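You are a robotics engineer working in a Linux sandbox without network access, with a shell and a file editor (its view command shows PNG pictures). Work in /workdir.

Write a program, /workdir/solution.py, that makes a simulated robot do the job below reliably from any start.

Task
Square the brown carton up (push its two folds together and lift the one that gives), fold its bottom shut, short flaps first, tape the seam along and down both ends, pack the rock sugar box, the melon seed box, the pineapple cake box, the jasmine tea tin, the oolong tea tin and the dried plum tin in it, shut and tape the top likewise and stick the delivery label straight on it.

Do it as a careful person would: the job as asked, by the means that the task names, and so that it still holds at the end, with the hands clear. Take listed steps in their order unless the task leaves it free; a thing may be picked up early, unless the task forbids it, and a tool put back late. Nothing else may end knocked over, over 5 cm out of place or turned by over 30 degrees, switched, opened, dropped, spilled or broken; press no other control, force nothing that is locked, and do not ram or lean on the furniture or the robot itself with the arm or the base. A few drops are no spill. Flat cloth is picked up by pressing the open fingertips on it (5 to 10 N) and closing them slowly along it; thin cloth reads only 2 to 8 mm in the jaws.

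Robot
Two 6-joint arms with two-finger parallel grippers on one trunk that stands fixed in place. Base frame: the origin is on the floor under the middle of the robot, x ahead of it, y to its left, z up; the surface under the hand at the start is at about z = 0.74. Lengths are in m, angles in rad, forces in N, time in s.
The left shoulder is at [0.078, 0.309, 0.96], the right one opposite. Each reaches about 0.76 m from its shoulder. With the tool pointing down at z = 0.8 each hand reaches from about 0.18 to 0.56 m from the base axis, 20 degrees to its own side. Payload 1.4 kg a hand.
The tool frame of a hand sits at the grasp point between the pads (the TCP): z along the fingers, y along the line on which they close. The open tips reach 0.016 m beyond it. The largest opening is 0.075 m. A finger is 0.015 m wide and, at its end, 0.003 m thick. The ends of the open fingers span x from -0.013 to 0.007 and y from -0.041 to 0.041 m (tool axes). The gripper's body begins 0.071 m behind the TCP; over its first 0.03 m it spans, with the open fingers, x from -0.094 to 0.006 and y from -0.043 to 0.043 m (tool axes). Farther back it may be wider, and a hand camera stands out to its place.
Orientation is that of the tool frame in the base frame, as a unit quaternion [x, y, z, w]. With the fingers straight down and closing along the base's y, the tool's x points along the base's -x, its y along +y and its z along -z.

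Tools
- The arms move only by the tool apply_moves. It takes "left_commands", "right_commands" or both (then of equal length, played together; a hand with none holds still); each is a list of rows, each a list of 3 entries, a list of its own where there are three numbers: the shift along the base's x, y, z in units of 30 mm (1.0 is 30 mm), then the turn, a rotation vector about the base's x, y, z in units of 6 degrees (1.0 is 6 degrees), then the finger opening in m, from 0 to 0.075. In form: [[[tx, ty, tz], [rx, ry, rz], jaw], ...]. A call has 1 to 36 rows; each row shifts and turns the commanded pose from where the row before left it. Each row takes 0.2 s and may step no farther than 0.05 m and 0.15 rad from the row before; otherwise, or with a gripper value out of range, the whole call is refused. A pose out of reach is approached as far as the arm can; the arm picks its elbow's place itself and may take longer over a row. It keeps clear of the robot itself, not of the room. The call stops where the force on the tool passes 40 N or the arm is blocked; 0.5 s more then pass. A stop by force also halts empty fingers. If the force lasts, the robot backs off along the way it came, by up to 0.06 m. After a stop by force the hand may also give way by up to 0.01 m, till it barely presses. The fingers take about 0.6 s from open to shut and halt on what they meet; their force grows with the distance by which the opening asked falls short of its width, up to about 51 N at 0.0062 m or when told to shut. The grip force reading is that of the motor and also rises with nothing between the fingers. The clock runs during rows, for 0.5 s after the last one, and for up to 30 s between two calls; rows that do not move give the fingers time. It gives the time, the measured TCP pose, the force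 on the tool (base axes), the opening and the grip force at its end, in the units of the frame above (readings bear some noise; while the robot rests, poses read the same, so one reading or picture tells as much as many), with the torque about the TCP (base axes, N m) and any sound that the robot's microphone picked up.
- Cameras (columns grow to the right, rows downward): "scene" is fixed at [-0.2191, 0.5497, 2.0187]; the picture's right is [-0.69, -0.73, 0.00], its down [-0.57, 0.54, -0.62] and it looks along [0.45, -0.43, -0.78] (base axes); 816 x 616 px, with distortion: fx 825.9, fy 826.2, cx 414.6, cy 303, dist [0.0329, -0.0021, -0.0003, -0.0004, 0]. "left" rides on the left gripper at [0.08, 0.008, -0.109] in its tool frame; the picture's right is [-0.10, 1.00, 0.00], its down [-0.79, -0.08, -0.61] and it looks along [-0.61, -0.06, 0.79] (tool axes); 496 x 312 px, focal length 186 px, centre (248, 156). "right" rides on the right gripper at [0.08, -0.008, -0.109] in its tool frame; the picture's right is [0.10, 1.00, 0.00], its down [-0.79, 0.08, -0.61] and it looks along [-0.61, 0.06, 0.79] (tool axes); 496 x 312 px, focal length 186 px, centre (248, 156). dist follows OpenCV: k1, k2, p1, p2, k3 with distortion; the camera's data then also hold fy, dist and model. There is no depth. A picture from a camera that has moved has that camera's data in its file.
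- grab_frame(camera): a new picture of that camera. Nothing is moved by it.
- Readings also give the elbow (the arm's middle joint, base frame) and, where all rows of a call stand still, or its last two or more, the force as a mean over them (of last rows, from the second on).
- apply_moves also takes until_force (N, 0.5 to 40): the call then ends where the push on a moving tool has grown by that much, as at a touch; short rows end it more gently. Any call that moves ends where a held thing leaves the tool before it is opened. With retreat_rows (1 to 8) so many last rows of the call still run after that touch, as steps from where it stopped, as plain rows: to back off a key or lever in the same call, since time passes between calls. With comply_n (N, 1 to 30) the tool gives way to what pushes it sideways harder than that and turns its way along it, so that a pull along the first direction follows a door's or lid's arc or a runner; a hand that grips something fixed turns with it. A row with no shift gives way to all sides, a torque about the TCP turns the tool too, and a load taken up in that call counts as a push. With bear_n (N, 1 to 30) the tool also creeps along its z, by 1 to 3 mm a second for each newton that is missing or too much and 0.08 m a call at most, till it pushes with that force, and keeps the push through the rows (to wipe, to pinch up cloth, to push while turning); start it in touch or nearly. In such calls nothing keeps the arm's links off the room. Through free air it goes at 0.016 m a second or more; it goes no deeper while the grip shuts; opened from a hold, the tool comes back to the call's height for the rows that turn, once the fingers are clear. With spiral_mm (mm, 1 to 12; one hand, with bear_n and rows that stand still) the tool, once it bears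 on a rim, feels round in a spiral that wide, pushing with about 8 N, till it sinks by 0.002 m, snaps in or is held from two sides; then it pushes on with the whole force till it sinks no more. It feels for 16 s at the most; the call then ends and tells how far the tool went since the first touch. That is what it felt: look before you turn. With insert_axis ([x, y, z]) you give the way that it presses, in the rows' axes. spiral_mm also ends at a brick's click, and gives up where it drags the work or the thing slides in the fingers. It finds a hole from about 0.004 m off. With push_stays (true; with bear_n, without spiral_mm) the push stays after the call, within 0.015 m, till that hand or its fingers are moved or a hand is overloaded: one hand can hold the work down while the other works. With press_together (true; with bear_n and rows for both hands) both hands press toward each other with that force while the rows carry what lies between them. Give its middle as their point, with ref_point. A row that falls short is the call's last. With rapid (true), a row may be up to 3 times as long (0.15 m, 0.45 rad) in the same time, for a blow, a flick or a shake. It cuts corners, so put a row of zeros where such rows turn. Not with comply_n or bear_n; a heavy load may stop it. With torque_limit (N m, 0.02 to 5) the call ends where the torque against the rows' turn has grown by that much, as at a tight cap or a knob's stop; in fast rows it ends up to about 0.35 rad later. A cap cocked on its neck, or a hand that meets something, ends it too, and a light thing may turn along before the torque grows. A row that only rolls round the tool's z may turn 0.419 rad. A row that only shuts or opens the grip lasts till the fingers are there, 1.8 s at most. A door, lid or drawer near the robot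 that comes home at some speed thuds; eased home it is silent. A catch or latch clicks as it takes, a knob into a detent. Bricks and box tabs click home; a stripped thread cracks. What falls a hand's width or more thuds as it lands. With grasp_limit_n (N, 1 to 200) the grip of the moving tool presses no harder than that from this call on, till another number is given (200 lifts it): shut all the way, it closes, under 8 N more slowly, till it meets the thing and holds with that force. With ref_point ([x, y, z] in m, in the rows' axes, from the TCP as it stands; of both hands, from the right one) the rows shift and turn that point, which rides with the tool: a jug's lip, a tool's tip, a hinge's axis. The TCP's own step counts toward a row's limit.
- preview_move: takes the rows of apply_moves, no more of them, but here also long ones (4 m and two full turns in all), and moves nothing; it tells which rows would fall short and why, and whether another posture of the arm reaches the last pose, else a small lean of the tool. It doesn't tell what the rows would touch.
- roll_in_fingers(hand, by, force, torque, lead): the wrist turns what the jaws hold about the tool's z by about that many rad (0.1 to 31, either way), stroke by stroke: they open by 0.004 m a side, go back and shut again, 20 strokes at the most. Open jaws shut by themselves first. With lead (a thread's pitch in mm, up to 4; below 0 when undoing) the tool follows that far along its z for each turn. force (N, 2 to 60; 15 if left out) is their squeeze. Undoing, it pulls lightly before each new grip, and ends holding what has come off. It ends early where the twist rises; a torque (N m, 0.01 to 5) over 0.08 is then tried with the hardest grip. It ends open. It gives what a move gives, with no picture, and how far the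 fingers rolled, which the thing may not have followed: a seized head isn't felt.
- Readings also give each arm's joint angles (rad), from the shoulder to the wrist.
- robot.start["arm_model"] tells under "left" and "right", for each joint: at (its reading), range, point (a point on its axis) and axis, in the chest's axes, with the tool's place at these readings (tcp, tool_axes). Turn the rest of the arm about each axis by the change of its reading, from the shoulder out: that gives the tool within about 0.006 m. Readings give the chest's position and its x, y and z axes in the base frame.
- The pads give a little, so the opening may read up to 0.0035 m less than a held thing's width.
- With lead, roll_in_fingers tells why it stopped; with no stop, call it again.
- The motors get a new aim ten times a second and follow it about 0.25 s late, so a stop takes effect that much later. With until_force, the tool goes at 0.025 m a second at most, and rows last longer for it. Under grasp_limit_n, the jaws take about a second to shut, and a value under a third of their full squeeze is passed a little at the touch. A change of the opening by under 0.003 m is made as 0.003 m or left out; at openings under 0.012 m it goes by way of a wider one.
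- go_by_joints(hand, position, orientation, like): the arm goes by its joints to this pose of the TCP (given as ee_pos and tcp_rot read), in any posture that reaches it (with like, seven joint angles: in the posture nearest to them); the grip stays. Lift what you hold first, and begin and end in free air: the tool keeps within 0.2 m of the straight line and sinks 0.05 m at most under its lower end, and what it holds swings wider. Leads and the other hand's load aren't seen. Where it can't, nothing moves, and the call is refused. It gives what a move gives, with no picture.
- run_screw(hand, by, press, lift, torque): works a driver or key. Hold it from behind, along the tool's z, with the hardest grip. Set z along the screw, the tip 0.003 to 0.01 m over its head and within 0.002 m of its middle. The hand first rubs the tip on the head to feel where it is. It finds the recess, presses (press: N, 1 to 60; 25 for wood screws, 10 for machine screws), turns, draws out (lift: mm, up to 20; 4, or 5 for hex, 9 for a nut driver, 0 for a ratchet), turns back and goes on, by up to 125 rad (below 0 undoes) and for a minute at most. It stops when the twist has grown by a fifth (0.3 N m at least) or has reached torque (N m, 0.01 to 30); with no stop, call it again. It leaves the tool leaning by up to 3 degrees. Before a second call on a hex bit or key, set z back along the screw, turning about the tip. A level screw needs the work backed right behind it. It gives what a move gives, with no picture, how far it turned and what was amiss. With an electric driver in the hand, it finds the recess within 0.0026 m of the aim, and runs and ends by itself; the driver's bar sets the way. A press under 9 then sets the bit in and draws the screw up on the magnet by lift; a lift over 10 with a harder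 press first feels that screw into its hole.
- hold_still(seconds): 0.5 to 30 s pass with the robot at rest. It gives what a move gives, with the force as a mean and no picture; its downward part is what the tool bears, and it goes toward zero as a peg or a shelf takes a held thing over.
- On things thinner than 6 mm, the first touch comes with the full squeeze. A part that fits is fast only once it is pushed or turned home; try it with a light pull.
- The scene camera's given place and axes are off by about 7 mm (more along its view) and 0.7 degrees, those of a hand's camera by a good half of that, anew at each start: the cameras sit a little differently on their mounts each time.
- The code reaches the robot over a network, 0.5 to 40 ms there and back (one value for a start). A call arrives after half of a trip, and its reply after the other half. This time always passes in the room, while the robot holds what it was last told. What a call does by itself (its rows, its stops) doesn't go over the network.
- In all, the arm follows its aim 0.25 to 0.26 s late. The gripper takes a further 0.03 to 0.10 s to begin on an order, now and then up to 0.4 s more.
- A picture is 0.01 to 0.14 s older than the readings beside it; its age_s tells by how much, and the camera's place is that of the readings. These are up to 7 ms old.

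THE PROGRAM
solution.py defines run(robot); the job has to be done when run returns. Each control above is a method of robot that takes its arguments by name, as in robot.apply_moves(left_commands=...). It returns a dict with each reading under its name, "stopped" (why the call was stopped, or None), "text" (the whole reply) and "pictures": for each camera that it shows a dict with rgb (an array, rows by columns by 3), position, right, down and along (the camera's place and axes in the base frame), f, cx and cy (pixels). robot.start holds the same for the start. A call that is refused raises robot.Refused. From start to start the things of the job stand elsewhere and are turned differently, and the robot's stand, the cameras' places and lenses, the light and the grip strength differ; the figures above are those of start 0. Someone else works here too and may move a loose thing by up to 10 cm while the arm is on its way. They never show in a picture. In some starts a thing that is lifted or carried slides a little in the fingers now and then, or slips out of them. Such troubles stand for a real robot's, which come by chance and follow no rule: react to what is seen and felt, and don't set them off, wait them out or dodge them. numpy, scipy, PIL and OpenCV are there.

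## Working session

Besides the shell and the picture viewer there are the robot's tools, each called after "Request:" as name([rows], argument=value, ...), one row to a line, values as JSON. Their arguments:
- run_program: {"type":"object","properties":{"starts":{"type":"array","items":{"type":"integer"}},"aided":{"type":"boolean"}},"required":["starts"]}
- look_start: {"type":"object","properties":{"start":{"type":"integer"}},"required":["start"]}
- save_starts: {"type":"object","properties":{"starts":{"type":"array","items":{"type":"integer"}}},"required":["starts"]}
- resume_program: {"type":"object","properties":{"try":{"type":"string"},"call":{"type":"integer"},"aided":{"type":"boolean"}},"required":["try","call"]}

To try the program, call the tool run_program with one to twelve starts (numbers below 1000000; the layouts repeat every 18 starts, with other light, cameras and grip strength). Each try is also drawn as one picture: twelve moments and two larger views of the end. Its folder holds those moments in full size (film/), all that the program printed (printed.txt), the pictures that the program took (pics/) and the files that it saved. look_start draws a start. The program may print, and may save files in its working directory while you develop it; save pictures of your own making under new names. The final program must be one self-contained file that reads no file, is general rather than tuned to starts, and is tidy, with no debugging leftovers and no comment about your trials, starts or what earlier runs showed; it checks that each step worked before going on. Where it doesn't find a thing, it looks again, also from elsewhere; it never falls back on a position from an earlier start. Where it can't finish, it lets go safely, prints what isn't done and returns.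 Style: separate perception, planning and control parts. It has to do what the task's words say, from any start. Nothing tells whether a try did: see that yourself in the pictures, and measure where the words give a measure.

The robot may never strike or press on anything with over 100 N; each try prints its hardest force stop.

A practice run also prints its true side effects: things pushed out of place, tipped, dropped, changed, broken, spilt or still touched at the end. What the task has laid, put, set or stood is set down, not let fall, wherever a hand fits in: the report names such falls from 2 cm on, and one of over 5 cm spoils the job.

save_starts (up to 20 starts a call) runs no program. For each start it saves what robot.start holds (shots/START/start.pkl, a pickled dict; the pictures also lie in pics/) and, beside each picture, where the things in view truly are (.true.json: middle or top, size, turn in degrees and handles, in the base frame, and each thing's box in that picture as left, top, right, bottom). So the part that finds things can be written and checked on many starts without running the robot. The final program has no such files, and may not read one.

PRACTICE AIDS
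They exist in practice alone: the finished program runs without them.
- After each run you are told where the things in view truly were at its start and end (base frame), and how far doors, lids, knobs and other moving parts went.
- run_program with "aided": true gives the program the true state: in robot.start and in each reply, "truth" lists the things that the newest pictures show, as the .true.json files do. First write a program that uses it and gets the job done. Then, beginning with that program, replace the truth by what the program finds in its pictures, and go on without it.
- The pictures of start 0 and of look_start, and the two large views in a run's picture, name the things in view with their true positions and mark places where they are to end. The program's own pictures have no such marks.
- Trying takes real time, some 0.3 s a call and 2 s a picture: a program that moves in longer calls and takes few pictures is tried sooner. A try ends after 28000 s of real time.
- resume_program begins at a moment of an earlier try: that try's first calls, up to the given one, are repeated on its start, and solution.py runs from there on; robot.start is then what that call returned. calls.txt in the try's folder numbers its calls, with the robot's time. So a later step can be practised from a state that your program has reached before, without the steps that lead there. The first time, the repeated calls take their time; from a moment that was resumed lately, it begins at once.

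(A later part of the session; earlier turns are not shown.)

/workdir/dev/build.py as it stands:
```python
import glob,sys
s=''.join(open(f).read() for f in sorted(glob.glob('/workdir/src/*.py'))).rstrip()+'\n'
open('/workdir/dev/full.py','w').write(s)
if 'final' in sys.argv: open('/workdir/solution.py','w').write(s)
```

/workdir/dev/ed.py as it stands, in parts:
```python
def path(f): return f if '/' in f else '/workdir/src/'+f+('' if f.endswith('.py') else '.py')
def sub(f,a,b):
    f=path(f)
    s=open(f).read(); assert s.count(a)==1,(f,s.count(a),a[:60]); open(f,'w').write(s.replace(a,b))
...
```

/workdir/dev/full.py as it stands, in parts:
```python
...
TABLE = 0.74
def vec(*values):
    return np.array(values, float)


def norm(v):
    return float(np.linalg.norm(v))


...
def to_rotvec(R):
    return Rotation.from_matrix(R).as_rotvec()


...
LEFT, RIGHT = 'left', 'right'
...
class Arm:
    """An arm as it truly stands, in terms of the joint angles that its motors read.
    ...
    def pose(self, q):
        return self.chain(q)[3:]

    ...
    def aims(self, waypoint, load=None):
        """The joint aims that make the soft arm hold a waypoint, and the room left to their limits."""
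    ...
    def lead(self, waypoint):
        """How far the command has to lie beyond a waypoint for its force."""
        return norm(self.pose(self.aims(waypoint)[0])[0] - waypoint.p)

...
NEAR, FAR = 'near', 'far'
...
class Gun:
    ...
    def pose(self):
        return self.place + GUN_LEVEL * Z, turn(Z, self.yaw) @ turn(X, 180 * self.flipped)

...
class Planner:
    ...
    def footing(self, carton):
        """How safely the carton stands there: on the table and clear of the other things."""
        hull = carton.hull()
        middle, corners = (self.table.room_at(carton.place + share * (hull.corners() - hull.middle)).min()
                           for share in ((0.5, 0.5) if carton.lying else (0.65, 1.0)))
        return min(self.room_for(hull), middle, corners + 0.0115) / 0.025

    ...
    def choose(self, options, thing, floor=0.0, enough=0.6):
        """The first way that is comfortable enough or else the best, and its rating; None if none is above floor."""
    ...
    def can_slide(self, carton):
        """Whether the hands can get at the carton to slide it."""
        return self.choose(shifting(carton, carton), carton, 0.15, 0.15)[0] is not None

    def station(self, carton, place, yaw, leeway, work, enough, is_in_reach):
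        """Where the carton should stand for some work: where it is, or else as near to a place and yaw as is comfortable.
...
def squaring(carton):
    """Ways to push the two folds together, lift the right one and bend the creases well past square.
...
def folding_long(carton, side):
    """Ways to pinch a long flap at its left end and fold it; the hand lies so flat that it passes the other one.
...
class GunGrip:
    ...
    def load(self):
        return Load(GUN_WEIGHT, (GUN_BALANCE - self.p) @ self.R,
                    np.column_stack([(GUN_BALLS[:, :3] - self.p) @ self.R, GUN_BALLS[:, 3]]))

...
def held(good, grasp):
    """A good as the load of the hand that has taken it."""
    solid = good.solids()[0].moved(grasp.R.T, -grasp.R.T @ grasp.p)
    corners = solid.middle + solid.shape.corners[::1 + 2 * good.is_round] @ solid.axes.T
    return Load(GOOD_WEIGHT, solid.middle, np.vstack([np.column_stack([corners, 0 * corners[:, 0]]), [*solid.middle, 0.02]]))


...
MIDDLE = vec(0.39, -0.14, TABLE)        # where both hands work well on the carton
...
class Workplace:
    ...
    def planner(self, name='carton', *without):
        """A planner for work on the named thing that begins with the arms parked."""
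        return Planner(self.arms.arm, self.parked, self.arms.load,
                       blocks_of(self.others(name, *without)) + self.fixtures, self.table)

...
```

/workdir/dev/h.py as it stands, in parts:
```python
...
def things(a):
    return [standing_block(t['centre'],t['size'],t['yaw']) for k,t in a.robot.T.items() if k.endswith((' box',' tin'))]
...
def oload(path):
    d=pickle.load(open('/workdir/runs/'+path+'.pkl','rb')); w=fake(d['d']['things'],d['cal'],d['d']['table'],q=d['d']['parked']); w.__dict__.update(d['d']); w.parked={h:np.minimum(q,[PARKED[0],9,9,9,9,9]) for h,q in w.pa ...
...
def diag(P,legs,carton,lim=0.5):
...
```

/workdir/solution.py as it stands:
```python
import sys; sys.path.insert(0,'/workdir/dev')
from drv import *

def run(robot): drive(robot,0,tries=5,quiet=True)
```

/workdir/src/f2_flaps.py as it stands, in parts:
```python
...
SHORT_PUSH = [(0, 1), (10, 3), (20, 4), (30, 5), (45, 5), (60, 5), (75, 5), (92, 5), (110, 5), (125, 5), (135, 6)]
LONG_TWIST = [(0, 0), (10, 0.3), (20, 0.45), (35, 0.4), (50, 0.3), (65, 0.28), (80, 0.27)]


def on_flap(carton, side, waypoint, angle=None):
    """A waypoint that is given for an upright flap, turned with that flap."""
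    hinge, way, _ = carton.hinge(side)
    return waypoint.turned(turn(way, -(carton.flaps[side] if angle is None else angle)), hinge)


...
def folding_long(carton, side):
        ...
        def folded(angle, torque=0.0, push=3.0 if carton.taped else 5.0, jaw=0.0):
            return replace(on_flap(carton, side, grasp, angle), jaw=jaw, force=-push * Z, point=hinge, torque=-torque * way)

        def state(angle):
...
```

View /workdir/v/a.png

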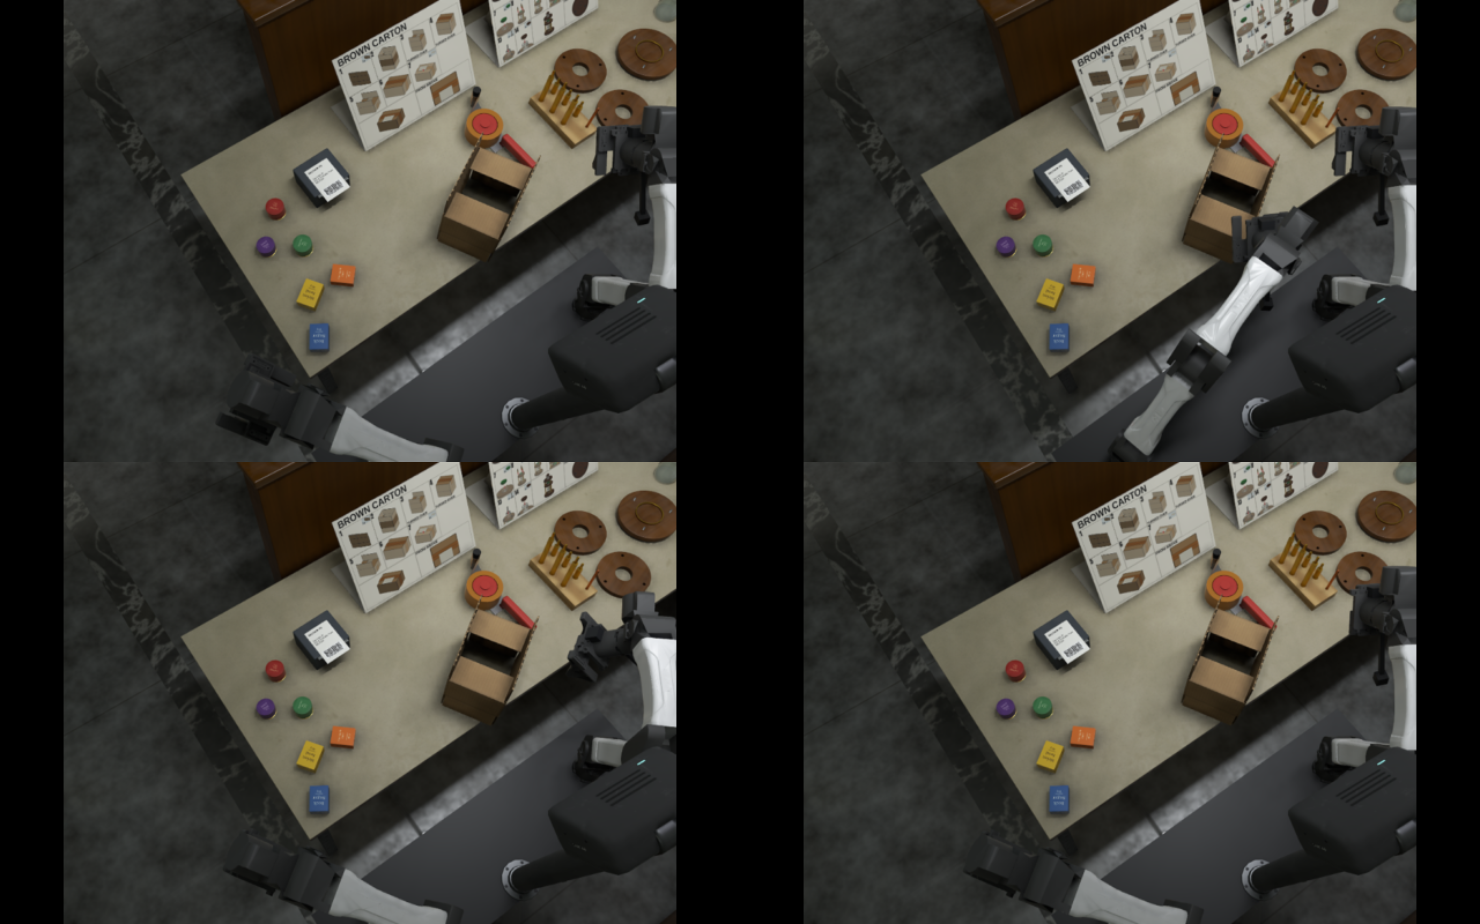

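```bash
cd /workdir; cat src/b_arm.py; sed -n 1,140p src/g_control.py
```

```text
# ======================================================================================
# Models: the arms
# ======================================================================================

LEFT, RIGHT = 'left', 'right'
SIDE = {LEFT: 1, RIGHT: -1}
OTHER = {LEFT: RIGHT, RIGHT: LEFT}
OPEN = 0.075
TIP = vec(-0.003, 0, 0.016)                 # end of the fingers, in the tool frame
GRIPPING_PITCH = 54                         # from here on the fingers press with their rubber ends
CAMERA = vec(0.08, 0, -0.109)
WRIST_TO_TCP = vec(0.044, 0, 0.1664)
UPPER_ARM, FOREARM, WRIST_LINK = 0.264, vec(0.245, 0, 0.06), 0.074
FLANGE = np.array([[0, 0, 1], [0, 1, 0], [-1, 0, 0.0]])
JOINT_MIN = vec(-2.583, -1.536, 0.035, -1.536, 0.17, -2.059)   # joint 5 is kept off its singular ends
JOINT_MAX = vec(3.019, 2.059, 3.054, 1.536, 2.97, 2.059)
STIFFNESS = vec(80, 80, 80, 10, 10, 10)     # N m per radian
HEAD = Block(vec(-0.005, 0, 1.495), vec(0.07, 0.105, 0.05), np.eye(3))
TRUNK = Block(vec(0, 0, 0.86), vec(0.15, 0.4, 0.04), np.eye(3))
MAST = Block(vec(-0.03, 0, 1.2), vec(0.03, 0.03, 0.3), np.eye(3))


def arm_base(hand):
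    return vec(0.06, 0.3 * SIDE[hand], 0.96)


def ideal_chain(hand, q, tilt=np.eye(3)):
    """Joint places, joint axes, the axes of the forearm and the pose of the tool, as the robot reckons them."""
    s = SIDE[hand]
    A1 = tilt @ from_rotvec(-s * q[0] * Z)
    A2 = A1 @ from_rotvec(q[1] * Y)
    A3 = A2 @ from_rotvec((q[2] - math.pi / 2) * Y)
    A4 = A3 @ from_rotvec(q[3] * Y)
    A5 = A4 @ from_rotvec(s * (q[4] - math.pi / 2) * Z)
    R = A5 @ from_rotvec(-s * q[5] * X) @ FLANGE
    shoulder = arm_base(hand) + 0.02 * A1[:, 0]
    elbow = shoulder + UPPER_ARM * A2[:, 2]
    bend = elbow + A3 @ FOREARM
    wrist = bend + WRIST_LINK * A4[:, 0]
    places = np.array([arm_base(hand), shoulder, elbow, bend, wrist, wrist])
    axes = np.array([-s * Z, A1[:, 1], A1[:, 1], A1[:, 1], s * A4[:, 2], -s * A5[:, 0]])
    return places, axes, A3, wrist + R @ WRIST_TO_TCP, R


def ideal_pose(hand, q):
    return ideal_chain(hand, q)[3:]


def ideal_joints(hand, p, R):
    """Joint angles for a tool pose, and how much farther the arm could stretch."""
    s = SIDE[hand]
    w = p - R @ WRIST_TO_TCP - arm_base(hand)
    swing = math.atan2(w[1], w[0])
    A = from_rotvec(swing * Z)
    z = A.T @ R[:, 2]
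    yaw = math.asin(min(1, max(-1, z[1])))
    pitch = math.atan2(-z[2], z[0])
    if pitch < -math.pi / 2:
        pitch += 2 * math.pi
    out = math.hypot(w[0], w[1]) - 0.02 - WRIST_LINK * math.cos(pitch)
    up = w[2] + WRIST_LINK * math.sin(pitch)
    span, lower = math.hypot(out, up), math.hypot(FOREARM[0], FOREARM[2])
    fold = math.acos(min(1, max(-1, (span ** 2 - UPPER_ARM ** 2 - lower ** 2) / (2 * UPPER_ARM * lower))))
    q2 = math.atan2(out, up) - math.atan2(lower * math.sin(fold), UPPER_ARM + lower * math.cos(fold))
    q3 = fold + math.atan2(FOREARM[2], FOREARM[0])
    B = (A @ from_rotvec(pitch * Y) @ from_rotvec(yaw * Z)).T @ R @ FLANGE.T
    q = vec(-s * swing, q2, q3, pitch - q2 - q3 + math.pi / 2, math.pi / 2 + s * yaw,
            -s * math.atan2(B[2, 1], B[1, 1]))
    return q, UPPER_ARM + lower - span


def joint_room(q):
    return min((q - JOINT_MIN).min(), (JOINT_MAX - q).min())


def sag(q):
    """How far the joints give under the arm's own weight without the motors reading it."""
    wrist = 1.1 * math.sin(q[1] + q[2] + q[3])
    elbow = wrist + 4.9 * math.sin(q[1] + q[2] - 0.24)
    return vec(0, 0.0014 * (elbow + 9 * math.sin(q[1])), 0.0014 * elbow, 0.0096 * wrist, 0, 0)


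FINGER_BALLS = np.array([[-0.003, 0.001, 0.012, 0.004], [-0.007, 0.003, -0.002, 0.007], [-0.003, 0.005, -0.022, 0.009],
                         [-0.025, 0.005, -0.016, 0.009], [-0.005, 0.009, -0.042, 0.011], [-0.03, 0.008, -0.038, 0.012],
                         [-0.055, 0.008, -0.037, 0.011]]
                        + [[x, 0.012, -0.06, 0.013] for x in (-0.005, -0.031, -0.057, -0.083)])
PALM_BALLS = np.array([[x, y, -0.088, 0.02] for x in (-0.076, -0.044, -0.012) for y in (-0.024, 0, 0.024)]
                      + [[-0.044, 0, -0.125, 0.034], [*CAMERA, 0.02], [0.045, 0, -0.125, 0.012],
                         [0.015, 0, -0.135, 0.012]])
TIP_BALLS, BOTH_FINGERS = 6, 2 * len(FINGER_BALLS)
CAMERA_BALL = BOTH_FINGERS + len(PALM_BALLS) - 3
FINGER_CORNERS = np.array([[x, y, 0.016] for x in (-0.013, 0.007) for y in (0, 0.003)]
                          + [[0.007, 0, -0.07], [0.007, 0.025, -0.07], [0.007, 0.025, -0.05], [-0.065, 0, -0.035],
                             [-0.065, 0.02, -0.05]])
# The outline of the open left gripper, from left to right as its camera sees it; the right one is its mirror image.
GRIPPER_EDGES = np.array([[[6.7, -57.4, -44], [4.1, -45.4, -8]], [[-14.8, -37.5, 2], [-30.7, -37.5, -22]],
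                          [[-6.8, -22, -67.7], [-6.8, -8, -67.7]], [[0.7, 8, -60.5], [0.7, 22, -60.5]],
                          [[-30.7, 37.5, -22], [-14.8, 37.5, 2]], [[4.1, 45.4, -8], [6.7, 57.4, -44]]]) / 1000


def lowest_of_tips(p, R):
    """The height of the lowest corner of the shut fingers' ends."""
    return (p + R @ TIP)[2] - np.abs(R[2, :2]) @ vec(0.01, 0.003)


def hand_balls(jaw):
    """The gripper as balls (x, y, z, radius) in the tool frame, the TIP_BALLS of the fingers' ends first."""
    finger = FINGER_BALLS + vec(0, jaw / 2, 0, 0)
    return np.vstack([np.stack([finger, finger * vec(1, -1, 1, 1)], axis=1).reshape(-1, 4), PALM_BALLS])


class Arm:
    """An arm as it truly stands, in terms of the joint angles that its motors read.

    Its errors are six joint offsets, the shift of the tool in a middling posture and the tilt of its foot.
    """

    def __init__(self, hand, errors=(0,) * 11):
        self.hand, self.offsets, self.shift, self.tilt = hand, vec(*errors[:6]), NONE, from_rotvec([*errors[9:], 0])
        middling = vec(0.38, 0.15 * SIDE[hand], 0.82)
        self.shift = middling + errors[6:9] - self.pose(ideal_joints(hand, middling, aim(0, 90))[0])[0]

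    def chain(self, q):
        places, axes, forearm, p, R = ideal_chain(self.hand, q + self.offsets + sag(q), self.tilt)
        return places + self.shift, axes, forearm, p + self.shift, R

    def pose(self, q):
        return self.chain(q)[3:]

    def joints(self, p, R):
        """Joint angles for a tool pose, and the room left to the nearest limit (below 0: out of reach)."""
        foot = arm_base(self.hand)
        q, stretch = ideal_joints(self.hand, foot + (p - self.shift - foot) @ self.tilt, self.tilt.T @ R)
        q = q - self.offsets - sag(q - self.offsets)
        return q, min(joint_room(q), 10 * stretch)

    def aims(self, waypoint, load=None):
        """The joint aims that make the soft arm hold a waypoint, and the room left to their limits."""
        q, room = self.joints(waypoint.p, waypoint.R)
        pushes = [(waypoint.force, waypoint.p if waypoint.point is None else waypoint.point)]
        if load is not None:
            pushes.append((load.weight * Z, waypoint.p + waypoint.R @ load.centre))
        elif not waypoint.force.any() and not waypoint.torque.any():
            return q, room
        places, axes = self.chain(q)[:2]
        moments = sum(np.cross(point - places, force) for force, point in pushes) + waypoint.torque
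        q = q + (axes * moments).sum(axis=1) / STIFFNESS
        return q, min(room, joint_room(q))

    def lead(self, waypoint):
        """How far the command has to lie beyond a waypoint for its force."""
        return norm(self.pose(self.aims(waypoint)[0])[0] - waypoint.p)

    def balls(self, q, jaw, load=None):
        """The gripper, what it holds and the links, as balls in the base frame."""
        (_, shoulder, elbow, bend, wrist, _), axes, forearm, p, R = self.chain(q)
        tool = hand_balls(jaw) if load is None else np.vstack([hand_balls(jaw), load.balls])
        root = elbow + FOREARM[2] * forearm[:, 2]
        links = [[*(wrist + out * SIDE[self.hand] * axes[4]), 0.033] for out in (0, 0.045, 0.077)] + [[*bend, 0.045]]
        links += [[*(root + (bend - root) * t), 0.038] for t in (0.8, 0.6, 0.4, 0.2)] + [[*(root + elbow) / 2, 0.06]]
        links += [[*(shoulder + (elbow - shoulder) * t), 0.045] for t in (0.75, 0.5, 0.25)] + [[*shoulder, 0.06]]
        return np.vstack([np.column_stack([p + tool[:, :3] @ R.T, tool[:, 3]]), links])


@dataclass
class Load:
    """What a hand holds: its weight, centre of mass and balls, in the tool frame."""
    weight: float
    centre: np.ndarray
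    balls: np.ndarray


@dataclass
class Waypoint:
    """Where the tool is to be, and the force (at a point) and torque that it is to exert there."""
    p: np.ndarray
    R: np.ndarray
    jaw: float = 0.0
    force: np.ndarray = field(default_factory=NONE.copy)
    point: np.ndarray = None
    torque: np.ndarray = field(default_factory=NONE.copy)

    def shifted(self, by, **changes):
        point = None if self.point is None else self.point + by
        return replace(self, p=self.p + by, point=point, **changes)

    def turned(self, Q, pivot, **changes):
        point = None if self.point is None else pivot + Q @ (self.point - pivot)
        return replace(self, p=pivot + Q @ (self.p - pivot), R=Q @ self.R, point=point, **changes)


def fingertip(point, R, force=NONE, jaw=0.0):
    """Waypoint that has the end of the fingers at a point."""
    return Waypoint(point - R @ TIP, R, jaw, force, point)


def pressing(point, R, push, jaw=0.0):
    """Waypoint that has the lowest corner of the fingers bear down on a point."""
    return fingertip(point + 0.01 * abs(R[2, 0]) * Z, R, -push * Z, jaw)


# ======================================================================================
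# Control
# ======================================================================================

FULL_GRIP = 200     # this limit lifts the limit on the grip
LEAST_AIMS = JOINT_MIN + vec(0.01, 0.01, 0.3, 0.01, 0.01, 0.01)     # the elbow is never quite stretched


class Slipped(Trouble):
    """A held thing has left the fingers."""


class FellShort(Trouble):
    """An arm could not take a pose that it was told to."""


class Arms:
    """Moves the two arms through waypoints and keeps the newest readings."""

    def __init__(self, robot):
        self.robot = robot
        self.reply = robot.start
        self.arm = {hand: Arm(hand) for hand in SIDE}
        self.load = {hand: None for hand in SIDE}
        self.command = {hand: (*self.read_pose(hand), self.width(hand)) for hand in SIDE}
        self.grip_limit = dict.fromkeys(SIDE, FULL_GRIP)
        self.sounds = []

    # ---- readings

    def read_pose(self, hand):
        return vec(*self.reply[hand + '_ee_pos']), Rotation.from_quat(self.reply[hand + '_tcp_rot']).as_matrix()

    def pose(self, hand):
        return self.arm[hand].pose(self.joints(hand))

    def tip(self, hand):
        p, R = self.pose(hand)
        return p + R @ TIP

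    def joints(self, hand):
        return np.delete(vec(*self.reply[hand + '_joint angles']), 2)

    def width(self, hand):
        return self.reply[hand + '_width']

    def force(self, hand):
        """The force that the tool exerts, beyond carrying its load."""
        felt = vec(*self.reply.get(hand + '_mean force', self.reply[hand + '_ft_force']))
        return -felt - (self.load[hand].weight * Z if self.load[hand] else 0)

    def balls(self, hand):
        return self.arm[hand].balls(self.joints(hand), self.width(hand), self.load[hand])

    def here(self, hand, **changes):
        return replace(Waypoint(*self.pose(hand), self.command[hand][2]), **changes)

    def picture(self, camera):
        reply = self.robot.grab_frame(camera=camera)
        self.reply = {**self.reply, **reply}
        return reply['pictures'][camera]

    def heard(self, sound):
        """Whether this sound came since the last time of asking."""
        found = any(sound in line for line in self.sounds)
        self.sounds = [line for line in self.sounds if sound not in line]
        return found

    # ---- rows

    def _call(self, method, **arguments):
        try:
            self.reply = getattr(self.robot, method)(**arguments)
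        except self.robot.Refused as refusal:
            raise Trouble(f'move refused: {refusal}') from None
        self.sounds += [line for line in self.reply['text'].split('\n') if 'heard' in line]
        return self.reply

    def _play(self, paths):
        """Send commanded poses (p, R, jaw), one a row; the shorter path waits at its end."""
        length = max(map(len, paths.values()))
        paths = {hand: path + path[-1:] * (length - len(path)) for hand, path in paths.items()}
        for first in range(0, length, 36):
            commands = {}
            for hand, path in paths.items():
                part = [self.command[hand]] + path[first:first + 36]
                commands[hand + '_commands'] = [
                    [((b[0] - a[0]) / 0.03).tolist(), (np.degrees(to_rotvec(b[1] @ a[1].T)) / 6).tolist(),
                     float(np.clip(b[2], 0, OPEN))] for a, b in zip(part, part[1:])]
            reply = self._call('apply_moves', **commands)
            for hand, path in paths.items():
                self.command[hand] = path[min(first + 36, length) - 1]
            if reply['stopped']:
                self.command = {hand: (*self.read_pose(hand), self.command[hand][2]) for hand in SIDE}
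                raise (Slipped if 'left the tool' in reply['stopped'] else Trouble)(reply['stopped'].split(';')[0])
            if 'out of reach' in reply['text']:
                for hand in paths:
                    self._restart(hand)
                raise FellShort('a pose is out of reach')

    def _restart(self, hand):
        """Make the commanded pose the present one."""
        self.command[hand] = (*self.read_pose(hand), self.command[hand][2])
        with contextlib.suppress(Trouble):
            self._call('go_by_joints', hand=hand, position=self.reply[hand + '_ee_pos'],
                       orientation=self.reply[hand + '_tcp_rot'], like=self.reply[hand + '_joint angles'])

    def _command_for(self, hand, waypoint):
        q, room = self.arm[hand].aims(waypoint, self.load[hand])
        if room < -0.08:
            raise Trouble(f'a pose is out of reach of the {hand} arm')
        return (*ideal_pose(hand, np.clip(q, LEAST_AIMS, JOINT_MAX - 0.01)), waypoint.jaw)

    @staticmethod
    def _rows_needed(a, b, speed):
        return max(norm(b[0] - a[0]) / min(0.2 * speed, 0.045),
                   norm(to_rotvec(b[1] @ a[1].T)) / min(0.8 * speed, 0.135))

    # ---- moves

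    def follow(self, speed=0.1, rows=1, **chains):
        """Take one hand, or both in step, along straight lines through their waypoints."""
        last = dict(self.command)
        paths = {hand: [] for hand in chains}
        for i in range(max(map(len, chains.values()))):
            goals = {hand: self._command_for(hand, chain[min(i, len(chain) - 1)]) for hand, chain in chains.items()}
            count = max(rows, *(math.ceil(self._rows_needed(last[hand], goals[hand], speed)) for hand in chains))
            for hand, (p, R, jaw) in goals.items():
                p0, R0, jaw0 = last[hand]
                w = to_rotvec(R @ R0.T)
                paths[hand] += [(p0 + (p - p0) * t, from_rotvec(w * t) @ R0, jaw)
                                for t in np.arange(1, count + 1) / count]
                last[hand] = (p, R, jaw)
        self._play(paths)

    def go(self, hand, *waypoints, speed=0.1, rows=1):
        self.follow(speed, rows, **{hand: waypoints})

    def by_joints(self, hand, postures, jaw, speed):
        """Move through joint postures, evenly in the joints between them."""
```

```bash
cd /workdir/dev; export OMP_NUM_THREADS=1; grep -n "def diag" -A22 h.py; grep -n "def why" -A14 h.py; cat > /tmp/a.py <<'E'
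from dry import *
w=oload('118_start66/3')
for n,t in w.things.items(): print(n,t.place.round(3),round(t.yaw))
c=w.carton
P=w.planner()
for x,y,yaw in ((0.42,-0.28,-57),(0.44,-0.14,-55),(0.42,-0.18,-55),(0.40,-0.2,-55),(0.40,-0.14,-63),(0.39,-0.16,-70),(0.4,-0.22,-55)):
    s=replace(c,place=vec(x,y,TABLE),yaw=yaw)
    print(x,y,yaw,round(P.footing(s),2),[round(P.choose(folding_long(s,side),s,-1)[1],2) for side in (FAR,NEAR)],P.can_slide(s))
E
PYTHONPATH=. python3 /tmp/a.py
```

```text
76:def diag(P,legs,carton,lim=0.5):
77-    balls,cm,work=dict(P.resting),dict(P.resting),blocks_of([carton])
78-    for i,leg in enumerate(legs):
79-        later=work if leg.after is None else blocks_of([leg.after]); bad={}
80-        if leg.swept and P.room_for(*leg.swept)/0.02<lim: print(' leg',i,'swept',round(P.room_for(*leg.swept),3))
81-        for k,ws in enumerate(zip(*leg.chains.values())):
82-            for h,w in zip(leg.chains,ws):
83-                s=Space(P.arms[h],P.blocks+work*(leg.speed==0),balls[OTHER[h]],P.loads[h],work if later is work else ())
84-                q=s.arm.joints(w.p,w.R)[0]; qa,room=s.arm.aims(w,s.load); b=balls[h]=s.arm.balls(q,w.jaw,s.load); c=s.clearance(q,w.jaw,leg.speed==0)
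85-                if room/0.3<min(lim,bad.get(h+'q',(9,))[0]): bad[h+'q']=(room/0.3,f'#{k} q {np.degrees(q).round()} aim {np.degrees(qa).round()}')
86-                if norm(w.force)>4:
87-                    cm[h]=s.arm.balls(qa,w.jaw); al=allowed(cm[h],cm[OTHER[h]])/0.012
88-                    if al<min(lim,bad.get(h+'a',(9,))[0]): bad[h+'a']=(al,f'#{k} allowed; apart {apart(cm[h][:-4],cm[OTHER[h]]):.3f}')
89-                else: cm[h]=b
90-                if c/0.02<min(lim,bad.get(h+'c',(9,))[0]):
91-                    b=b[:-4]; g=box_distance((b[None,:,:3]-s.middles[:,None])@s.axes,s.halves[:,None],s.rounds)-b[:,3]; m=np.unravel_index(np.abs(g-c).argmin(),g.shape)
92-                    o=np.linalg.norm(b[:,None,:3]-s.others[:,:3],axis=-1)-b[:,3:]-s.others[:,3]
93-                    bad[h+'c']=(c/0.02,f'#{k} '+(f'block {m[0]} {s.middles[m[0]].round(2)} ball {m[1]}/{len(b)}' if abs(g[m]-c)<1e-9 else f'other arm {np.unravel_index(o.argmin(),o.shape)}'.replace('np.int64','') if abs(o.min()-c)<1e-9 else f'table/self ball {(b[:,2]-b[:,3]).argmin()}'))
94-        for k,(v,t) in bad.items(): print(f' leg {i} {k} {v:.2f} {t}')
95-        work=later
96-
97-Arm.tilt=np.eye(3)
56:def why(space,w,fingers=True):
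57-    q,room=space.arm.joints(w.p,w.R); b=space.arm.balls(q,w.jaw,space.load)[0 if fingers else TIP_BALLS:-4]
58-    g=box_distance((b[None,:,:3]-space.middles[:,None])@space.axes,space.halves[:,None],space.rounds)-b[:,3]; i,j=np.unravel_index(g.argmin(),g.shape)
59-    return f'room {room:.2f} q {np.degrees(q).round()} clr {space.clearance(q,w.jaw,fingers):.3f} block {space.middles[i]} {g.min():.3f} ball {j-len(b)} table {(b[:,2]-b[:,3]).min()-TABLE:.3f}'
60-import traceback
61-def watch(w):
62-    """keep every view with the things as then believed"""
63-    w.eyes.seen=[]; shoot=w.eyes.shoot
64-    def sh(c):
65-        s=shoot(c); v=w.eyes.calibration.view(s)
66-        w.eyes.seen.append((w.arms.robot.n,c,replace(v,rgb=v.rgb.astype(np.float16)),dict(w.things),dict(w.arms.robot.T))); del w.eyes.seen[:-24]; return s
67-    w.eyes.shoot=sh
68-def dump(w): pickle.dump(w.eyes.seen,open('views.pkl','wb'))
69-def views(run):
70-    return [(n,c,replace(v,rgb=v.rgb.astype(np.float32)),th,T) for n,c,v,th,T in pickle.load(open(f'/workdir/runs/{run}/views.pkl','rb'))]Traceback (most recent call last):
  File "/tmp/a.py", line 1, in <module>
    from dry import *
  File "/workdir/dev/dry.py", line 2, in <module>
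    from drv import *
  File "/workdir/dev/drv.py", line 2, in <module>
    from h import *
  File "/workdir/dev/h.py", line 4, in <module>
    from full import *
  File "/workdir/dev/full.py", line 14, in <module>
    import cv2
ModuleNotFoundError: No module named 'cv2'
```

```bash
cd /workdir/dev; cat > o.sh <<'E'
#!/bin/bash
# o.sh : run python from stdin with the dry harness
cd /workdir/dev; export OMP_NUM_THREADS=1
{ echo "from dry import *"; cat; } | python3 -
E
chmod +x o.sh; tail -n +2 /tmp/a.py | ./o.sh
```

```text
carton [ 0.395 -0.104  0.74 ] -90
gun [ 0.604 -0.473  0.74 ] 3
rock sugar box [0.39  0.277 0.74 ] 57
melon seed box [0.499 0.235 0.74 ] 36
pineapple cake box [0.497 0.133 0.74 ] -41
jasmine tea tin [0.63  0.178 0.74 ] 13
oolong tea tin [0.768 0.183 0.74 ] -11
dried plum tin [0.685 0.263 0.74 ] 2
feeder [0.738 0.024 0.74 ] 3
0.42 -0.28 -57 0.38 [np.float64(0.5), np.float64(0.59)] True
0.44 -0.14 -55 0.46 [np.float64(-0.15), np.float64(0.61)] True
0.42 -0.18 -55 0.38 [np.float64(-0.56), np.float64(0.29)] True
0.4 -0.2 -55 0.0 [-1, np.float64(-0.71)] True
0.4 -0.14 -63 0.0 [np.float64(-0.37), np.float64(0.58)] True
0.39 -0.16 -70 0.0 [np.float64(-0.12), np.float64(0.69)] True
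0.4 -0.22 -55 0.0 [-1, np.float64(-0.71)] True
```

```bash
cd /workdir; grep -n "lead(" src/*; dev/o.sh <<'E'
w=oload('118_start66/3')
c=w.carton
P=w.planner()
for x,y,yaw in ((0.42,-0.28,-60),(0.44,-0.14,-55),(0.43,-0.2,-55)):
    s=replace(c,place=vec(x,y,TABLE),yaw=yaw)
    legs,r=P.choose(folding_long(s,FAR),s,-1)
    print(x,y,yaw,r); diag(P,legs,s,0.6)
    print([round(P.arms[LEFT].lead(l.chains[LEFT][-1]),3) for l in legs if LEFT in l.chains])
    print(np.degrees(P.arms[LEFT].aims(legs[6].chains[LEFT][-1])[0]).round())
E
```

```text
src/b_arm.py:150:    def lead(self, waypoint):
0.42 -0.28 -60 0.4581124420433088
 leg 4 rightq 0.46 #0 q [ -5.  18.  73.  80. 106.  55.] aim [ -5.  18.  73.  80. 106.  55.]
 leg 16 rightq 0.46 #1 q [ -5.  18.  73.  80. 106.  55.] aim [ -5.  18.  73.  80. 106.  55.]
[0.0, 0.0, 0.0, 0.0, 0.077, 0.076, 0.076, 0.077, 0.077, 0.076, 0.075, 0.0, 0.0, 0.0]
[ 45.  37. 107. -31.  74.  -2.]
0.44 -0.14 -55 -0.14743200937351747
 leg 4 rightq -0.15 #0 q [ 15.  30.  56.  91. 108.  71.] aim [ 15.  30.  56.  91. 108.  71.]
 leg 12 leftq 0.45 #0 q [ 47.  36. 139. -80.  87. -81.] aim [ 47.  38. 140. -71.  87. -80.]
 leg 12 lefta -0.07 #0 allowed; apart 0.107
 leg 12 leftc 0.20 #0 block 27 [0.   0.   0.45] ball 38/44
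 leg 16 rightq -0.15 #1 q [ 15.  30.  56.  91. 108.  71.] aim [ 15.  30.  56.  91. 108.  71.]
[0.0, 0.0, 0.0, 0.0, 0.065, 0.064, 0.064, 0.067, 0.069, 0.069, 0.067, 0.0, 0.0, 0.0]
[ 30.  22. 130. -40.  64.  -4.]
0.43 -0.2 -55 0.220244248309683
 leg 4 rightq 0.22 #0 q [  7.  23.  66.  84. 107.  63.] aim [  7.  23.  66.  84. 107.  63.]
 leg 12 lefta 0.33 #0 allowed; apart 0.116
 leg 12 leftc 0.38 #0 block 27 [0.   0.   0.45] ball 38/44
 leg 16 rightq 0.22 #1 q [  7.  23.  66.  84. 107.  63.] aim [  7.  23.  66.  84. 107.  63.]
[0.0, 0.0, 0.0, 0.0, 0.071, 0.07, 0.07, 0.072, 0.073, 0.072, 0.071, 0.0, 0.0, 0.0]
[ 39.  30. 126. -50.  72.  -1.]
```

```bash
cd /workdir; cat src/f3_tape.py; sed -n 140,226p src/g_control.py
```

```text
# ======================================================================================
# Planning: the tape gun
# ======================================================================================

GUN_WEIGHT, GUN_BALANCE = 4.3, vec(0.03, 0.005, 0)
GUN_BALLS = np.array([[*(GUN_ROLL + 0.026 * heading(a)), 0.03] for a in range(0, 360, 60)]
                     + [[u, -0.0185, 0, 0.016] for u in (-0.14, -0.115, -0.09)]
                     + [[0.105, -0.02, 0, 0.029], [0.128, -0.037, 0, 0.026]])
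ROLLER_RADIUS, HANDLE_WIDTH = 0.011, (0.015, 0.026)


@dataclass
class GunGrip:
    """How the right hand holds the gun: the pose of the tool in the gun's frame."""
    p: np.ndarray
    R: np.ndarray

    def load(self):
        return Load(GUN_WEIGHT, (GUN_BALANCE - self.p) @ self.R,
                    np.column_stack([(GUN_BALLS[:, :3] - self.p) @ self.R, GUN_BALLS[:, 3]]))

    def waypoint(self, p, R, **details):
        """The hand's waypoint for a pose of the gun."""
        return Waypoint(p + R @ self.p, R @ self.R, **details)

    def roller(self, p, R):
        """Where the roller is at a pose of the tool."""
        return p + R @ self.R.T @ (GUN_ROLLER - self.p)

    def rolling(self, roller, onward, rise, force=NONE):
        """Waypoint for the roller's place, the level way that it goes and the handle's angle above that way."""
        head, side = -cos(rise) * onward - sin(rise) * Z, np.cross(Z, onward)
        R = np.column_stack([head, np.cross(side, head), side])
        return self.waypoint(roller - R @ GUN_ROLLER, R, force=force, point=roller)


# For taping, the hand's camera has to be on the side of the gun's head.
TAPING_GRIP = GunGrip(vec(-0.046, -0.0185, -0.008), aim(180, 100))


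def taking_gun(gun):
    """Ways to grip the gun for taping; the jaws may turn it a little as they shut."""
    for spin in (0, 6, 12):
        grasp = TAPING_GRIP.waypoint(*gun.pose(), jaw=0.06)
        after = replace(gun, yaw=gun.yaw + spin, place=at_height(grasp.p + turn(Z, spin) @ (gun.place - grasp.p), TABLE))
        grasp = riding(grasp, gun, after)
        yield [reach(RIGHT, grasp.shifted(0.085 * Z)), move(RIGHT, grasp.shifted(0.012 * Z), exact=True),
               move(RIGHT, grasp, speed=0.03, exact=True),
               move(RIGHT, replace(grasp, jaw=0), rows=5, width=HANDLE_WIDTH, after=after)]


def nudging_gun(gun, goal):
    """Ways to slide the gun over the table by its handle. To get farther out, the hand leans over."""
    way = between(gun, goal)
    holds = ((60, -0.058), (46, -0.055), (75, -0.085), (60, -0.125), (90, -0.125), (105, -0.135), (125, -0.135))
    for lean, (pitch, hold), flip in itertools.product((0, 15, -15, 30, -30), holds, (0, 180)):
        R = turn(Z, gun.yaw) @ turn(X, -lean) @ aim(0, pitch, flip)
        grasp = Waypoint(gun.handle(hold) + abs(lean) / 7000 * Z, R, 0.05)
        end = riding(grasp, gun, goal)
        yield [reach(RIGHT, grasp.shifted(0.08 * Z)), move(RIGHT, grasp, exact=True),
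               move(RIGHT, replace(grasp, jaw=0), rows=4, width=(HANDLE_WIDTH[0], HANDLE_WIDTH[1] + abs(lean) / 2000)),
               move(RIGHT, *(replace(riding(grasp, gun, g), jaw=0, force=Z) for g in way), speed=0.05, rows=2, exact=True,
                    after=goal),
               release(RIGHT, end), move(RIGHT, end.shifted(0.08 * Z))]


def drawing_gun(gun, goal):
    """Ways to draw the gun over the table, without turning it, by a fingertip that bears on the middle of its roll."""
    for pitch, swing in itertools.product((62, GRIPPING_PITCH), (0, 25, -25)):
        def at(g, bear=0.0, up=0.0, drag=0.0):
            point = g.solids()[0].middle + (GUN_LEVEL + up) * Z
            return replace(pressing(point, turn(Z, swing) @ outward(RIGHT, point, pitch), 0),
                           force=drag * unit(goal.place - gun.place) - bear * Z)

        yield [reach(RIGHT, at(gun, up=0.07)), move(RIGHT, at(gun, up=0.01), exact=True), move(RIGHT, at(gun, 9), rows=3),
               move(RIGHT, *(at(g, 9, drag=5.5) for g in between(gun, goal)), speed=0.05, rows=2, after=goal),
               move(RIGHT, at(goal, 4), at(goal), at(goal, up=0.07), rows=3)]


def sliding_gun(planner, ways, gun, goal, enough=0.1):
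    """The legs of one of the ways from gun to goal, if there is room for it; else None."""
    def room(*places):
        return min(planner.room_for(*blocks_of(places)), *(planner.table.room_at(g.place)[0] - 0.055 for g in places))

    if room(*between(gun, goal)[1:]) < min(enough * 0.02, room(gun)):
        return None
    return planner.choose(ways(gun, goal), gun, enough, max(enough, 0.4))[0]


def gun_toward(planner, gun, goal):
    """The legs that slide the gun to a goal or, from an awkward place, a part of the way."""
    def by_handle(start):
        stops = [replace(start, place=start.place + share * (goal.place - start.place) + aside * Y,
                         yaw=start.yaw + share * wrap(goal.yaw - start.yaw))
                 for share in (0.7, 0.4) for aside in (0, 0.05, 0.1)]
        return next(filter(None, (sliding_gun(planner, nudging_gun, start, stop) for stop in [moved_to(start, goal), *stops])), None)

    def by_roll():
        stops = [replace(gun, place=vec(x, y, TABLE)) for x in np.arange(0.32, 0.6, 0.04) for y in np.arange(-0.56, -0.3, 0.04)]
        for stop in sorted(stops, key=lambda stop: norm(stop.place - gun.place) + norm(stop.place - goal.place - 0.1 * Y)):
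            legs = norm(stop.place - gun.place) > 0.03 and sliding_gun(planner, drawing_gun, gun, stop)
            if legs and by_handle(stop):
                return legs
        raise NoRoom('no way to move the tape gun')

    return by_handle(gun) or by_roll()


def gun_staging(planner, gun):
    """The nearest place of the gun in which it can be gripped for taping."""
    places = [replace(gun, place=gun.place + vec(x, y, 0), yaw=gun.yaw + spin) for spin in range(0, 91, 10)
              for x in np.arange(-0.12, 0.07, 0.03) for y in np.arange(-0.06, 0.1, 0.03)]
    places.sort(key=lambda place: norm(place.place - gun.place) + 0.002 * (place.yaw - gun.yaw))
    for enough in (0.4, 0.15):
        for place in places:
            if planner.choose(taking_gun(place), place, enough)[0] and (
                    place is places[0] or sliding_gun(planner, nudging_gun, gun, place, enough)):
                return gun if place is places[0] else place
    raise Trouble('no way to take the tape gun')


ROLLER_END = HALF_LENGTH + BOARD / 2 + ROLLER_RADIUS     # where the roller is when it bears on an end wall


def on_seam(carton, onward=0.0, across=0.0, up=0.0):
    """A point given from the middle of the shut flaps; onward is the way of taping, from right to left."""
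    return carton.top() + 0.0008 * Z - onward * carton.along + across * carton.across + up * Z


def roller_at(carton, onward, up, rise, forward=0.0, down=0.0):
    """Waypoint that has the gun's roller in line with the seam, and pushes with it."""
    return TAPING_GRIP.rolling(on_seam(carton, onward, 0, up), -carton.along, rise, -forward * carton.along - down * Z)


def on_flaps(carton, up, push, jaw=0.05, against=0.0):
    """Waypoint that has a left finger over each long flap, and pushes down and against the way of taping."""
    pitch = GRIPPING_PITCH - np.interp(up, [0.02, 0.09], [0, 18])
    return fingertip(on_seam(carton, 0.05, 0, up), aim(carton.yaw, pitch), against * carton.along - push * Z, jaw)


def shutting(carton):
    """The legs that press both long flaps shut; the fingers stay wide apart while the gap between the flaps is."""
    closing = [(0.005, 0), (0.005, 6)] if carton.is_shut() else [(0.04, 1, OPEN), (0.025, 6, OPEN), (0.015, 9, 0.06)]
    return [reach(LEFT, on_flaps(carton, 0.09, 0, OPEN)), move(LEFT, on_flaps(carton, 0.068, 0, OPEN), rows=3, exact=True),
            move(LEFT, *(on_flaps(carton, *stage) for stage in closing), on_flaps(carton, 0.005, 12), rows=4, slack=0.018,
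                 after=carton.with_flaps(**SHUT))]


def taping(carton, sound=None):
    """Ways to lay the tape up the right end, along the top and down the left end, and to cut it.

    The left hand holds the flaps shut and steadies the carton. The soft arm can't keep the roller bearing round an
    edge, so the roller is lifted over each; it feels the height of the top before it goes down the left end.
    """
    def along_top(places, rise, forward=1, down=7):
        return [roller_at(carton, onward, ROLLER_RADIUS, rise, forward, down) for onward in places]

    def at_end(beyond, up, rise, back=0.0):
        return roller_at(carton, ROLLER_END + beyond, up, rise, -back)

    beginning = [
        reach(RIGHT, roller_at(carton, -ROLLER_END - 0.035, 0.03, 100)),
        move(RIGHT, roller_at(carton, -ROLLER_END - 0.02, -0.05, 100), exact=True),
        *shutting(carton),
        both(*({LEFT: on_flaps(carton, 0.005, 12, against=max(0, push - 2.5)),
                RIGHT: roller_at(carton, -ROLLER_END, up, 100, push)} for up, push in (
            (-0.05, 0), (-0.05, 6), (-0.05, 6), (-0.032, 6), (-0.014, 6), (-0.002, 5), (0.008, 1))), rows=4, sound=sound),
        move(RIGHT, roller_at(carton, -ROLLER_END, 0.026, 95), roller_at(carton, -0.1, 0.023, 90),
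             *along_top([-0.1], 85, 0), *along_top((-0.075, -0.05), 80), rows=4, sound=sound),
        move(LEFT, on_flaps(carton, 0.007, 0), on_flaps(carton, 0.05, 0).shifted(-0.03 * carton.along), rows=3)]
    for swing, low in itertools.product((48, 36, 60), (30, 38)):
        def aside(push, up=0.0):
            return pressing(on_seam(carton, 0.02, 0.064, up), aim(carton.yaw - min(swing, 48), 42), push)

        def brace(push, up=0.0, against=0.0):
            spot = pressing(on_seam(carton, 0.03, 0.049, up), aim(carton.yaw - swing, GRIPPING_PITCH - 200 * up), push)
            return replace(spot, force=spot.force - against * carton.along)

        stages = [{LEFT: brace(12, 0, 0.4 * push), RIGHT: at_end(0, up, low, push)}
                  for up, push in ((-0.015, 2.5), (-0.016, 5.8), (-0.029, 5.8), (-0.044, 5.8), (-0.058, 5.8))]
        yield [
            *beginning, move(LEFT, aside(0, 0.04), aside(0), aside(7), rows=4),
            move(RIGHT, *along_top((-0.025, 0, 0.025, 0.05), 75), *along_top([0.07], 62), *along_top([0.082], 45, 0, 6),
                 rows=4, sound=sound, feels=True),
            move(RIGHT, *along_top([0.101], 45, 0.5, 5.5), at_end(-0.016, 0.018, 43), at_end(0.026, 0.022, low),
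                 at_end(0.024, -0.016, low), rows=4),
            move(LEFT, aside(0), aside(0, 0.015), brace(0, 0.015), brace(0), brace(12), rows=3),
            both(*stages[:2], rows=4, slack=0.025), both(*stages[2:], rows=4, slack=0.025, sound=sound),
            move(RIGHT, *(at_end(0, -0.058, rise, 4) for rise in (44, 50, 55, 60)), rows=4),
            both({LEFT: brace(12), RIGHT: at_end(0.025, -0.052, 52)}, rows=4),
            move(LEFT, brace(0), brace(0, 0.04).shifted(0.025 * carton.across), rows=3)]


        """Move through joint postures, evenly in the joints between them."""
        path, last = [], self.command[hand]
        for a, b in zip(postures, postures[1:]):
            t = 0.0
            while t < 1:
                step = 1 - t
                while True:
                    command = self._command_for(hand, Waypoint(*self.arm[hand].pose(a + (b - a) * (t + step)), jaw))
                    if max(self._rows_needed(last, command, speed), np.abs(b - a).max() * step / 0.17) <= 1 or step < 1e-3:
                        break
                    step *= 0.8
                path.append(command)
                last, t = command, t + step + 1e-9
        self._play({hand: path})

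    def settle(self, goals, level=False):
        """Take out what friction leaves of the hands' errors; hands that slide a thing keep their pressure on it."""
        for _ in range(3 + level):
            shifts = {hand: goal.p - self.pose(hand)[0] for hand, goal in goals.items()}
            spins = {hand: to_rotvec(goal.R @ self.pose(hand)[1].T) for hand, goal in goals.items()}
            if level:
                spread = unit(goals[LEFT].p - goals[RIGHT].p) if len(goals) == 2 else NONE
                squeeze = sum(SIDE[hand] * shifts[hand] for hand in goals) @ spread / 2 * spread
                shifts = {hand: at_height(shifts[hand] - SIDE[hand] * squeeze, 0) for hand in goals}
                spins = {hand: spins[hand] * Z * (len(goals) == 1) for hand in goals}
            shift, spin = (max(map(norm, errors.values())) for errors in (shifts, spins))
            if shift < 0.002 + 0.001 * level and spin < 0.02 or shift > 0.03 or spin > 0.13:
                return
            commands = {hand: [(p + 0.8 * shifts[hand], from_rotvec(0.8 * spins[hand]) @ R, jaw)]
                        for hand, (p, R, jaw) in self.command.items() if hand in goals}
            for hand, ((p, R, _),) in commands.items():
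                q = ideal_joints(hand, p, R)[0]
                if (q < LEAST_AIMS).any() or (q > JOINT_MAX).any():
                    return
            self._play(commands)

    def limit_grip(self, hand, force=FULL_GRIP):
        if force != self.grip_limit[hand]:
            self._call('apply_moves', grasp_limit_n=force, **{hand + '_commands': [[[0, 0, 0], [0, 0, 0], self.command[hand][2]]]})
            self.grip_limit[hand] = force

    def grip(self, hand, jaw):
        """Open or shut the fingers where they are; returns the opening reached."""
        self._play({hand: [(*self.command[hand][:2], jaw)] * 3})
        return self.width(hand)

    def relax(self, *hands):
        """Stop pushing, without moving."""
        self.follow(0.15, 2, **{hand: [self.here(hand)] for hand in hands})

    def wait(self, seconds):
        self._call('hold_still', seconds=seconds)


class Eyes:
    """Takes pictures, balances their colours and marks where the robot stands in them."""

    def __init__(self, arms):
        self.arms = arms
        self.calibration = Calibration()
        self.gains = {camera: [] for camera in (LEFT, RIGHT, SCENE)}

    def adopt(self, calibration):
        self.calibration, self.arms.arm = calibration, calibration.arm

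    def shoot(self, camera):
        arms = self.arms
        shot = Shot(camera, View.of(arms.picture(camera)), None if camera == SCENE else arms.joints(camera))
        view = self.calibration.view(shot)
        for hand in SIDE:
            if hand == camera:
                view.hide_own_hand(*arms.pose(hand), arms.width(hand))
            else:
                view.hide_balls(arms.balls(hand))
        for part in (HEAD, MAST, TRUNK):
            view.hide(part.corners(), 4)
        gains = table_gains(view)
        if gains is not None and len(self.gains[camera]) < 9:
            self.gains[camera].append(gains)
        if self.gains[camera]:
            view.rgb *= np.median(self.gains[camera], axis=0)
        return shot

    def look(self, camera):
        return self.calibration.view(self.shoot(camera))
```

```bash
cd /workdir; time dev/o.sh <<'E'
w=dry(oload('118_start67/0'))
p0=w.perform
def perf(legs,*n):
    best={}
    for i,l in enumerate(legs):
        for h,c in l.chains.items():
            x=c[-1]; a=w.arms.arm[h]; q=a.aims(x,w.arms.load[h])[0]; p,R=a.pose(q)
            d=(round(norm(p-x.p),3),round(norm(to_rotvec(R@x.R.T)),2),round(norm(x.force),1),i)
            if d>best.get(h,(0.04,)): best[h]=d
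    if best: print(len(legs),{h:tuple(map(float,v)) for h,v in best.items()})
    p0(legs,*n)
w.perform=perf
for s in ALL[:4]: getattr(w,s)()
E
```

```text
6 {'right': (0.043, 0.15, 5.9, 4.0)}
13 {'right': (0.064, 0.23, 12.1, 9.0)}
7 {'left': (0.049, 0.18, 9.0, 3.0)}
13 {'left': (0.045, 0.17, 6.0, 8.0)}
17 {'left': (0.05, 0.19, 5.0, 12.0)}
14 {'left': (0.042, 0.22, 5.0, 6.0)}
17 {'left': (0.081, 0.27, 12.0, 5.0)}
real	0m7.008s
user	0m6.739s
sys	0m0.038s
```

```bash
cd /workdir; python3 - <<'E'
import sys; sys.path.insert(0,'dev')
from ed import *
sub('src/f2_flaps.py',"""            return replace(on_flap(carton, side, grasp, angle), jaw=jaw, force=-push * Z, point=hinge, torque=-torque * way)
""","""            held = replace(on_flap(carton, side, grasp, angle), jaw=jaw, force=-push * Z, point=hinge, torque=-torque * way)
            return replace(held, force=held.force * LONGEST_LEAD / max(LONGEST_LEAD, Arm(LEFT).lead(held)))
""")
sub('src/f2_flaps.py',"""(80, 0.27)]
""","""(80, 0.27)]
LONGEST_LEAD = 0.065    # an arm that pushes lightly from farther off than this counts as blocked
""")
E
cat dev/ed.py; python3 dev/build.py; dev/o.sh <<'E'
w=oload('118_start68/trouble')
for n,t in w.things.items(): print(n,t.place.round(3),round(t.yaw))
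c=w.carton
P=w.planner()
legs,r=P.choose(squaring(c),c,-2); print(r,P.footing(c)); diag(P,legs,c,0.4)
t=time.process_time()
s=P.station(c,MIDDLE-0.02*Y,-96,20,lambda c:[(squaring(c),c)],0.4,P.can_slide); print(s.place,s.yaw,time.process_time()-t)
legs,r=P.choose(squaring(s),s,-2); print(r,P.footing(s)); diag(P,legs,s,0.4)
E
```

```text
def path(f): return f if '/' in f else '/workdir/src/'+f+('' if f.endswith('.py') else '.py')
def sub(f,a,b):
    f=path(f)
    s=open(f).read(); assert s.count(a)==1,(f,s.count(a),a[:60]); open(f,'w').write(s.replace(a,b))
def cut(f,a,z,b):
    """replace from the start of a up to the start of z (end of file if z is None)"""
    f=path(f)
    s=open(f).read(); assert s.count(a)==1,(f,s.count(a),a[:60]); i=s.index(a); j=len(s) if z is None else s.index(z,i+1); open(f,'w').write(s[:i]+b+s[j:])
carton [ 0.37  -0.263  0.74 ] -94
gun [ 0.362 -0.55   0.74 ] 3
feeder [ 0.586 -0.084  0.74 ] 0
melon seed box [0.363 0.092 0.74 ] -55
pineapple cake box [0.567 0.123 0.74 ] 97
dried plum tin [0.48  0.083 0.74 ] 2
rock sugar box [0.256 0.132 0.74 ] 43
jasmine tea tin [0.395 0.18  0.74 ] 0
oolong tea tin [0.47 0.18 0.74] 0
-0.11532125306892788 0.6909328985461871
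 leg 2 rightc 0.34 #0 block 12 [ 0.4  -0.54  0.77] ball 7/44
 leg 3 rightc -0.12 #0 block 12 [ 0.4  -0.54  0.77] ball 13/44
 leg 4 rightc 0.20 #0 block 12 [ 0.4  -0.54  0.77] ball 11/44
 leg 9 righta -0.02 #1 allowed; apart 0.173
[ 0.36  -0.195  0.74 ] -96.0 1.268284005
0.5337526894547074 0.9626788456655244
```

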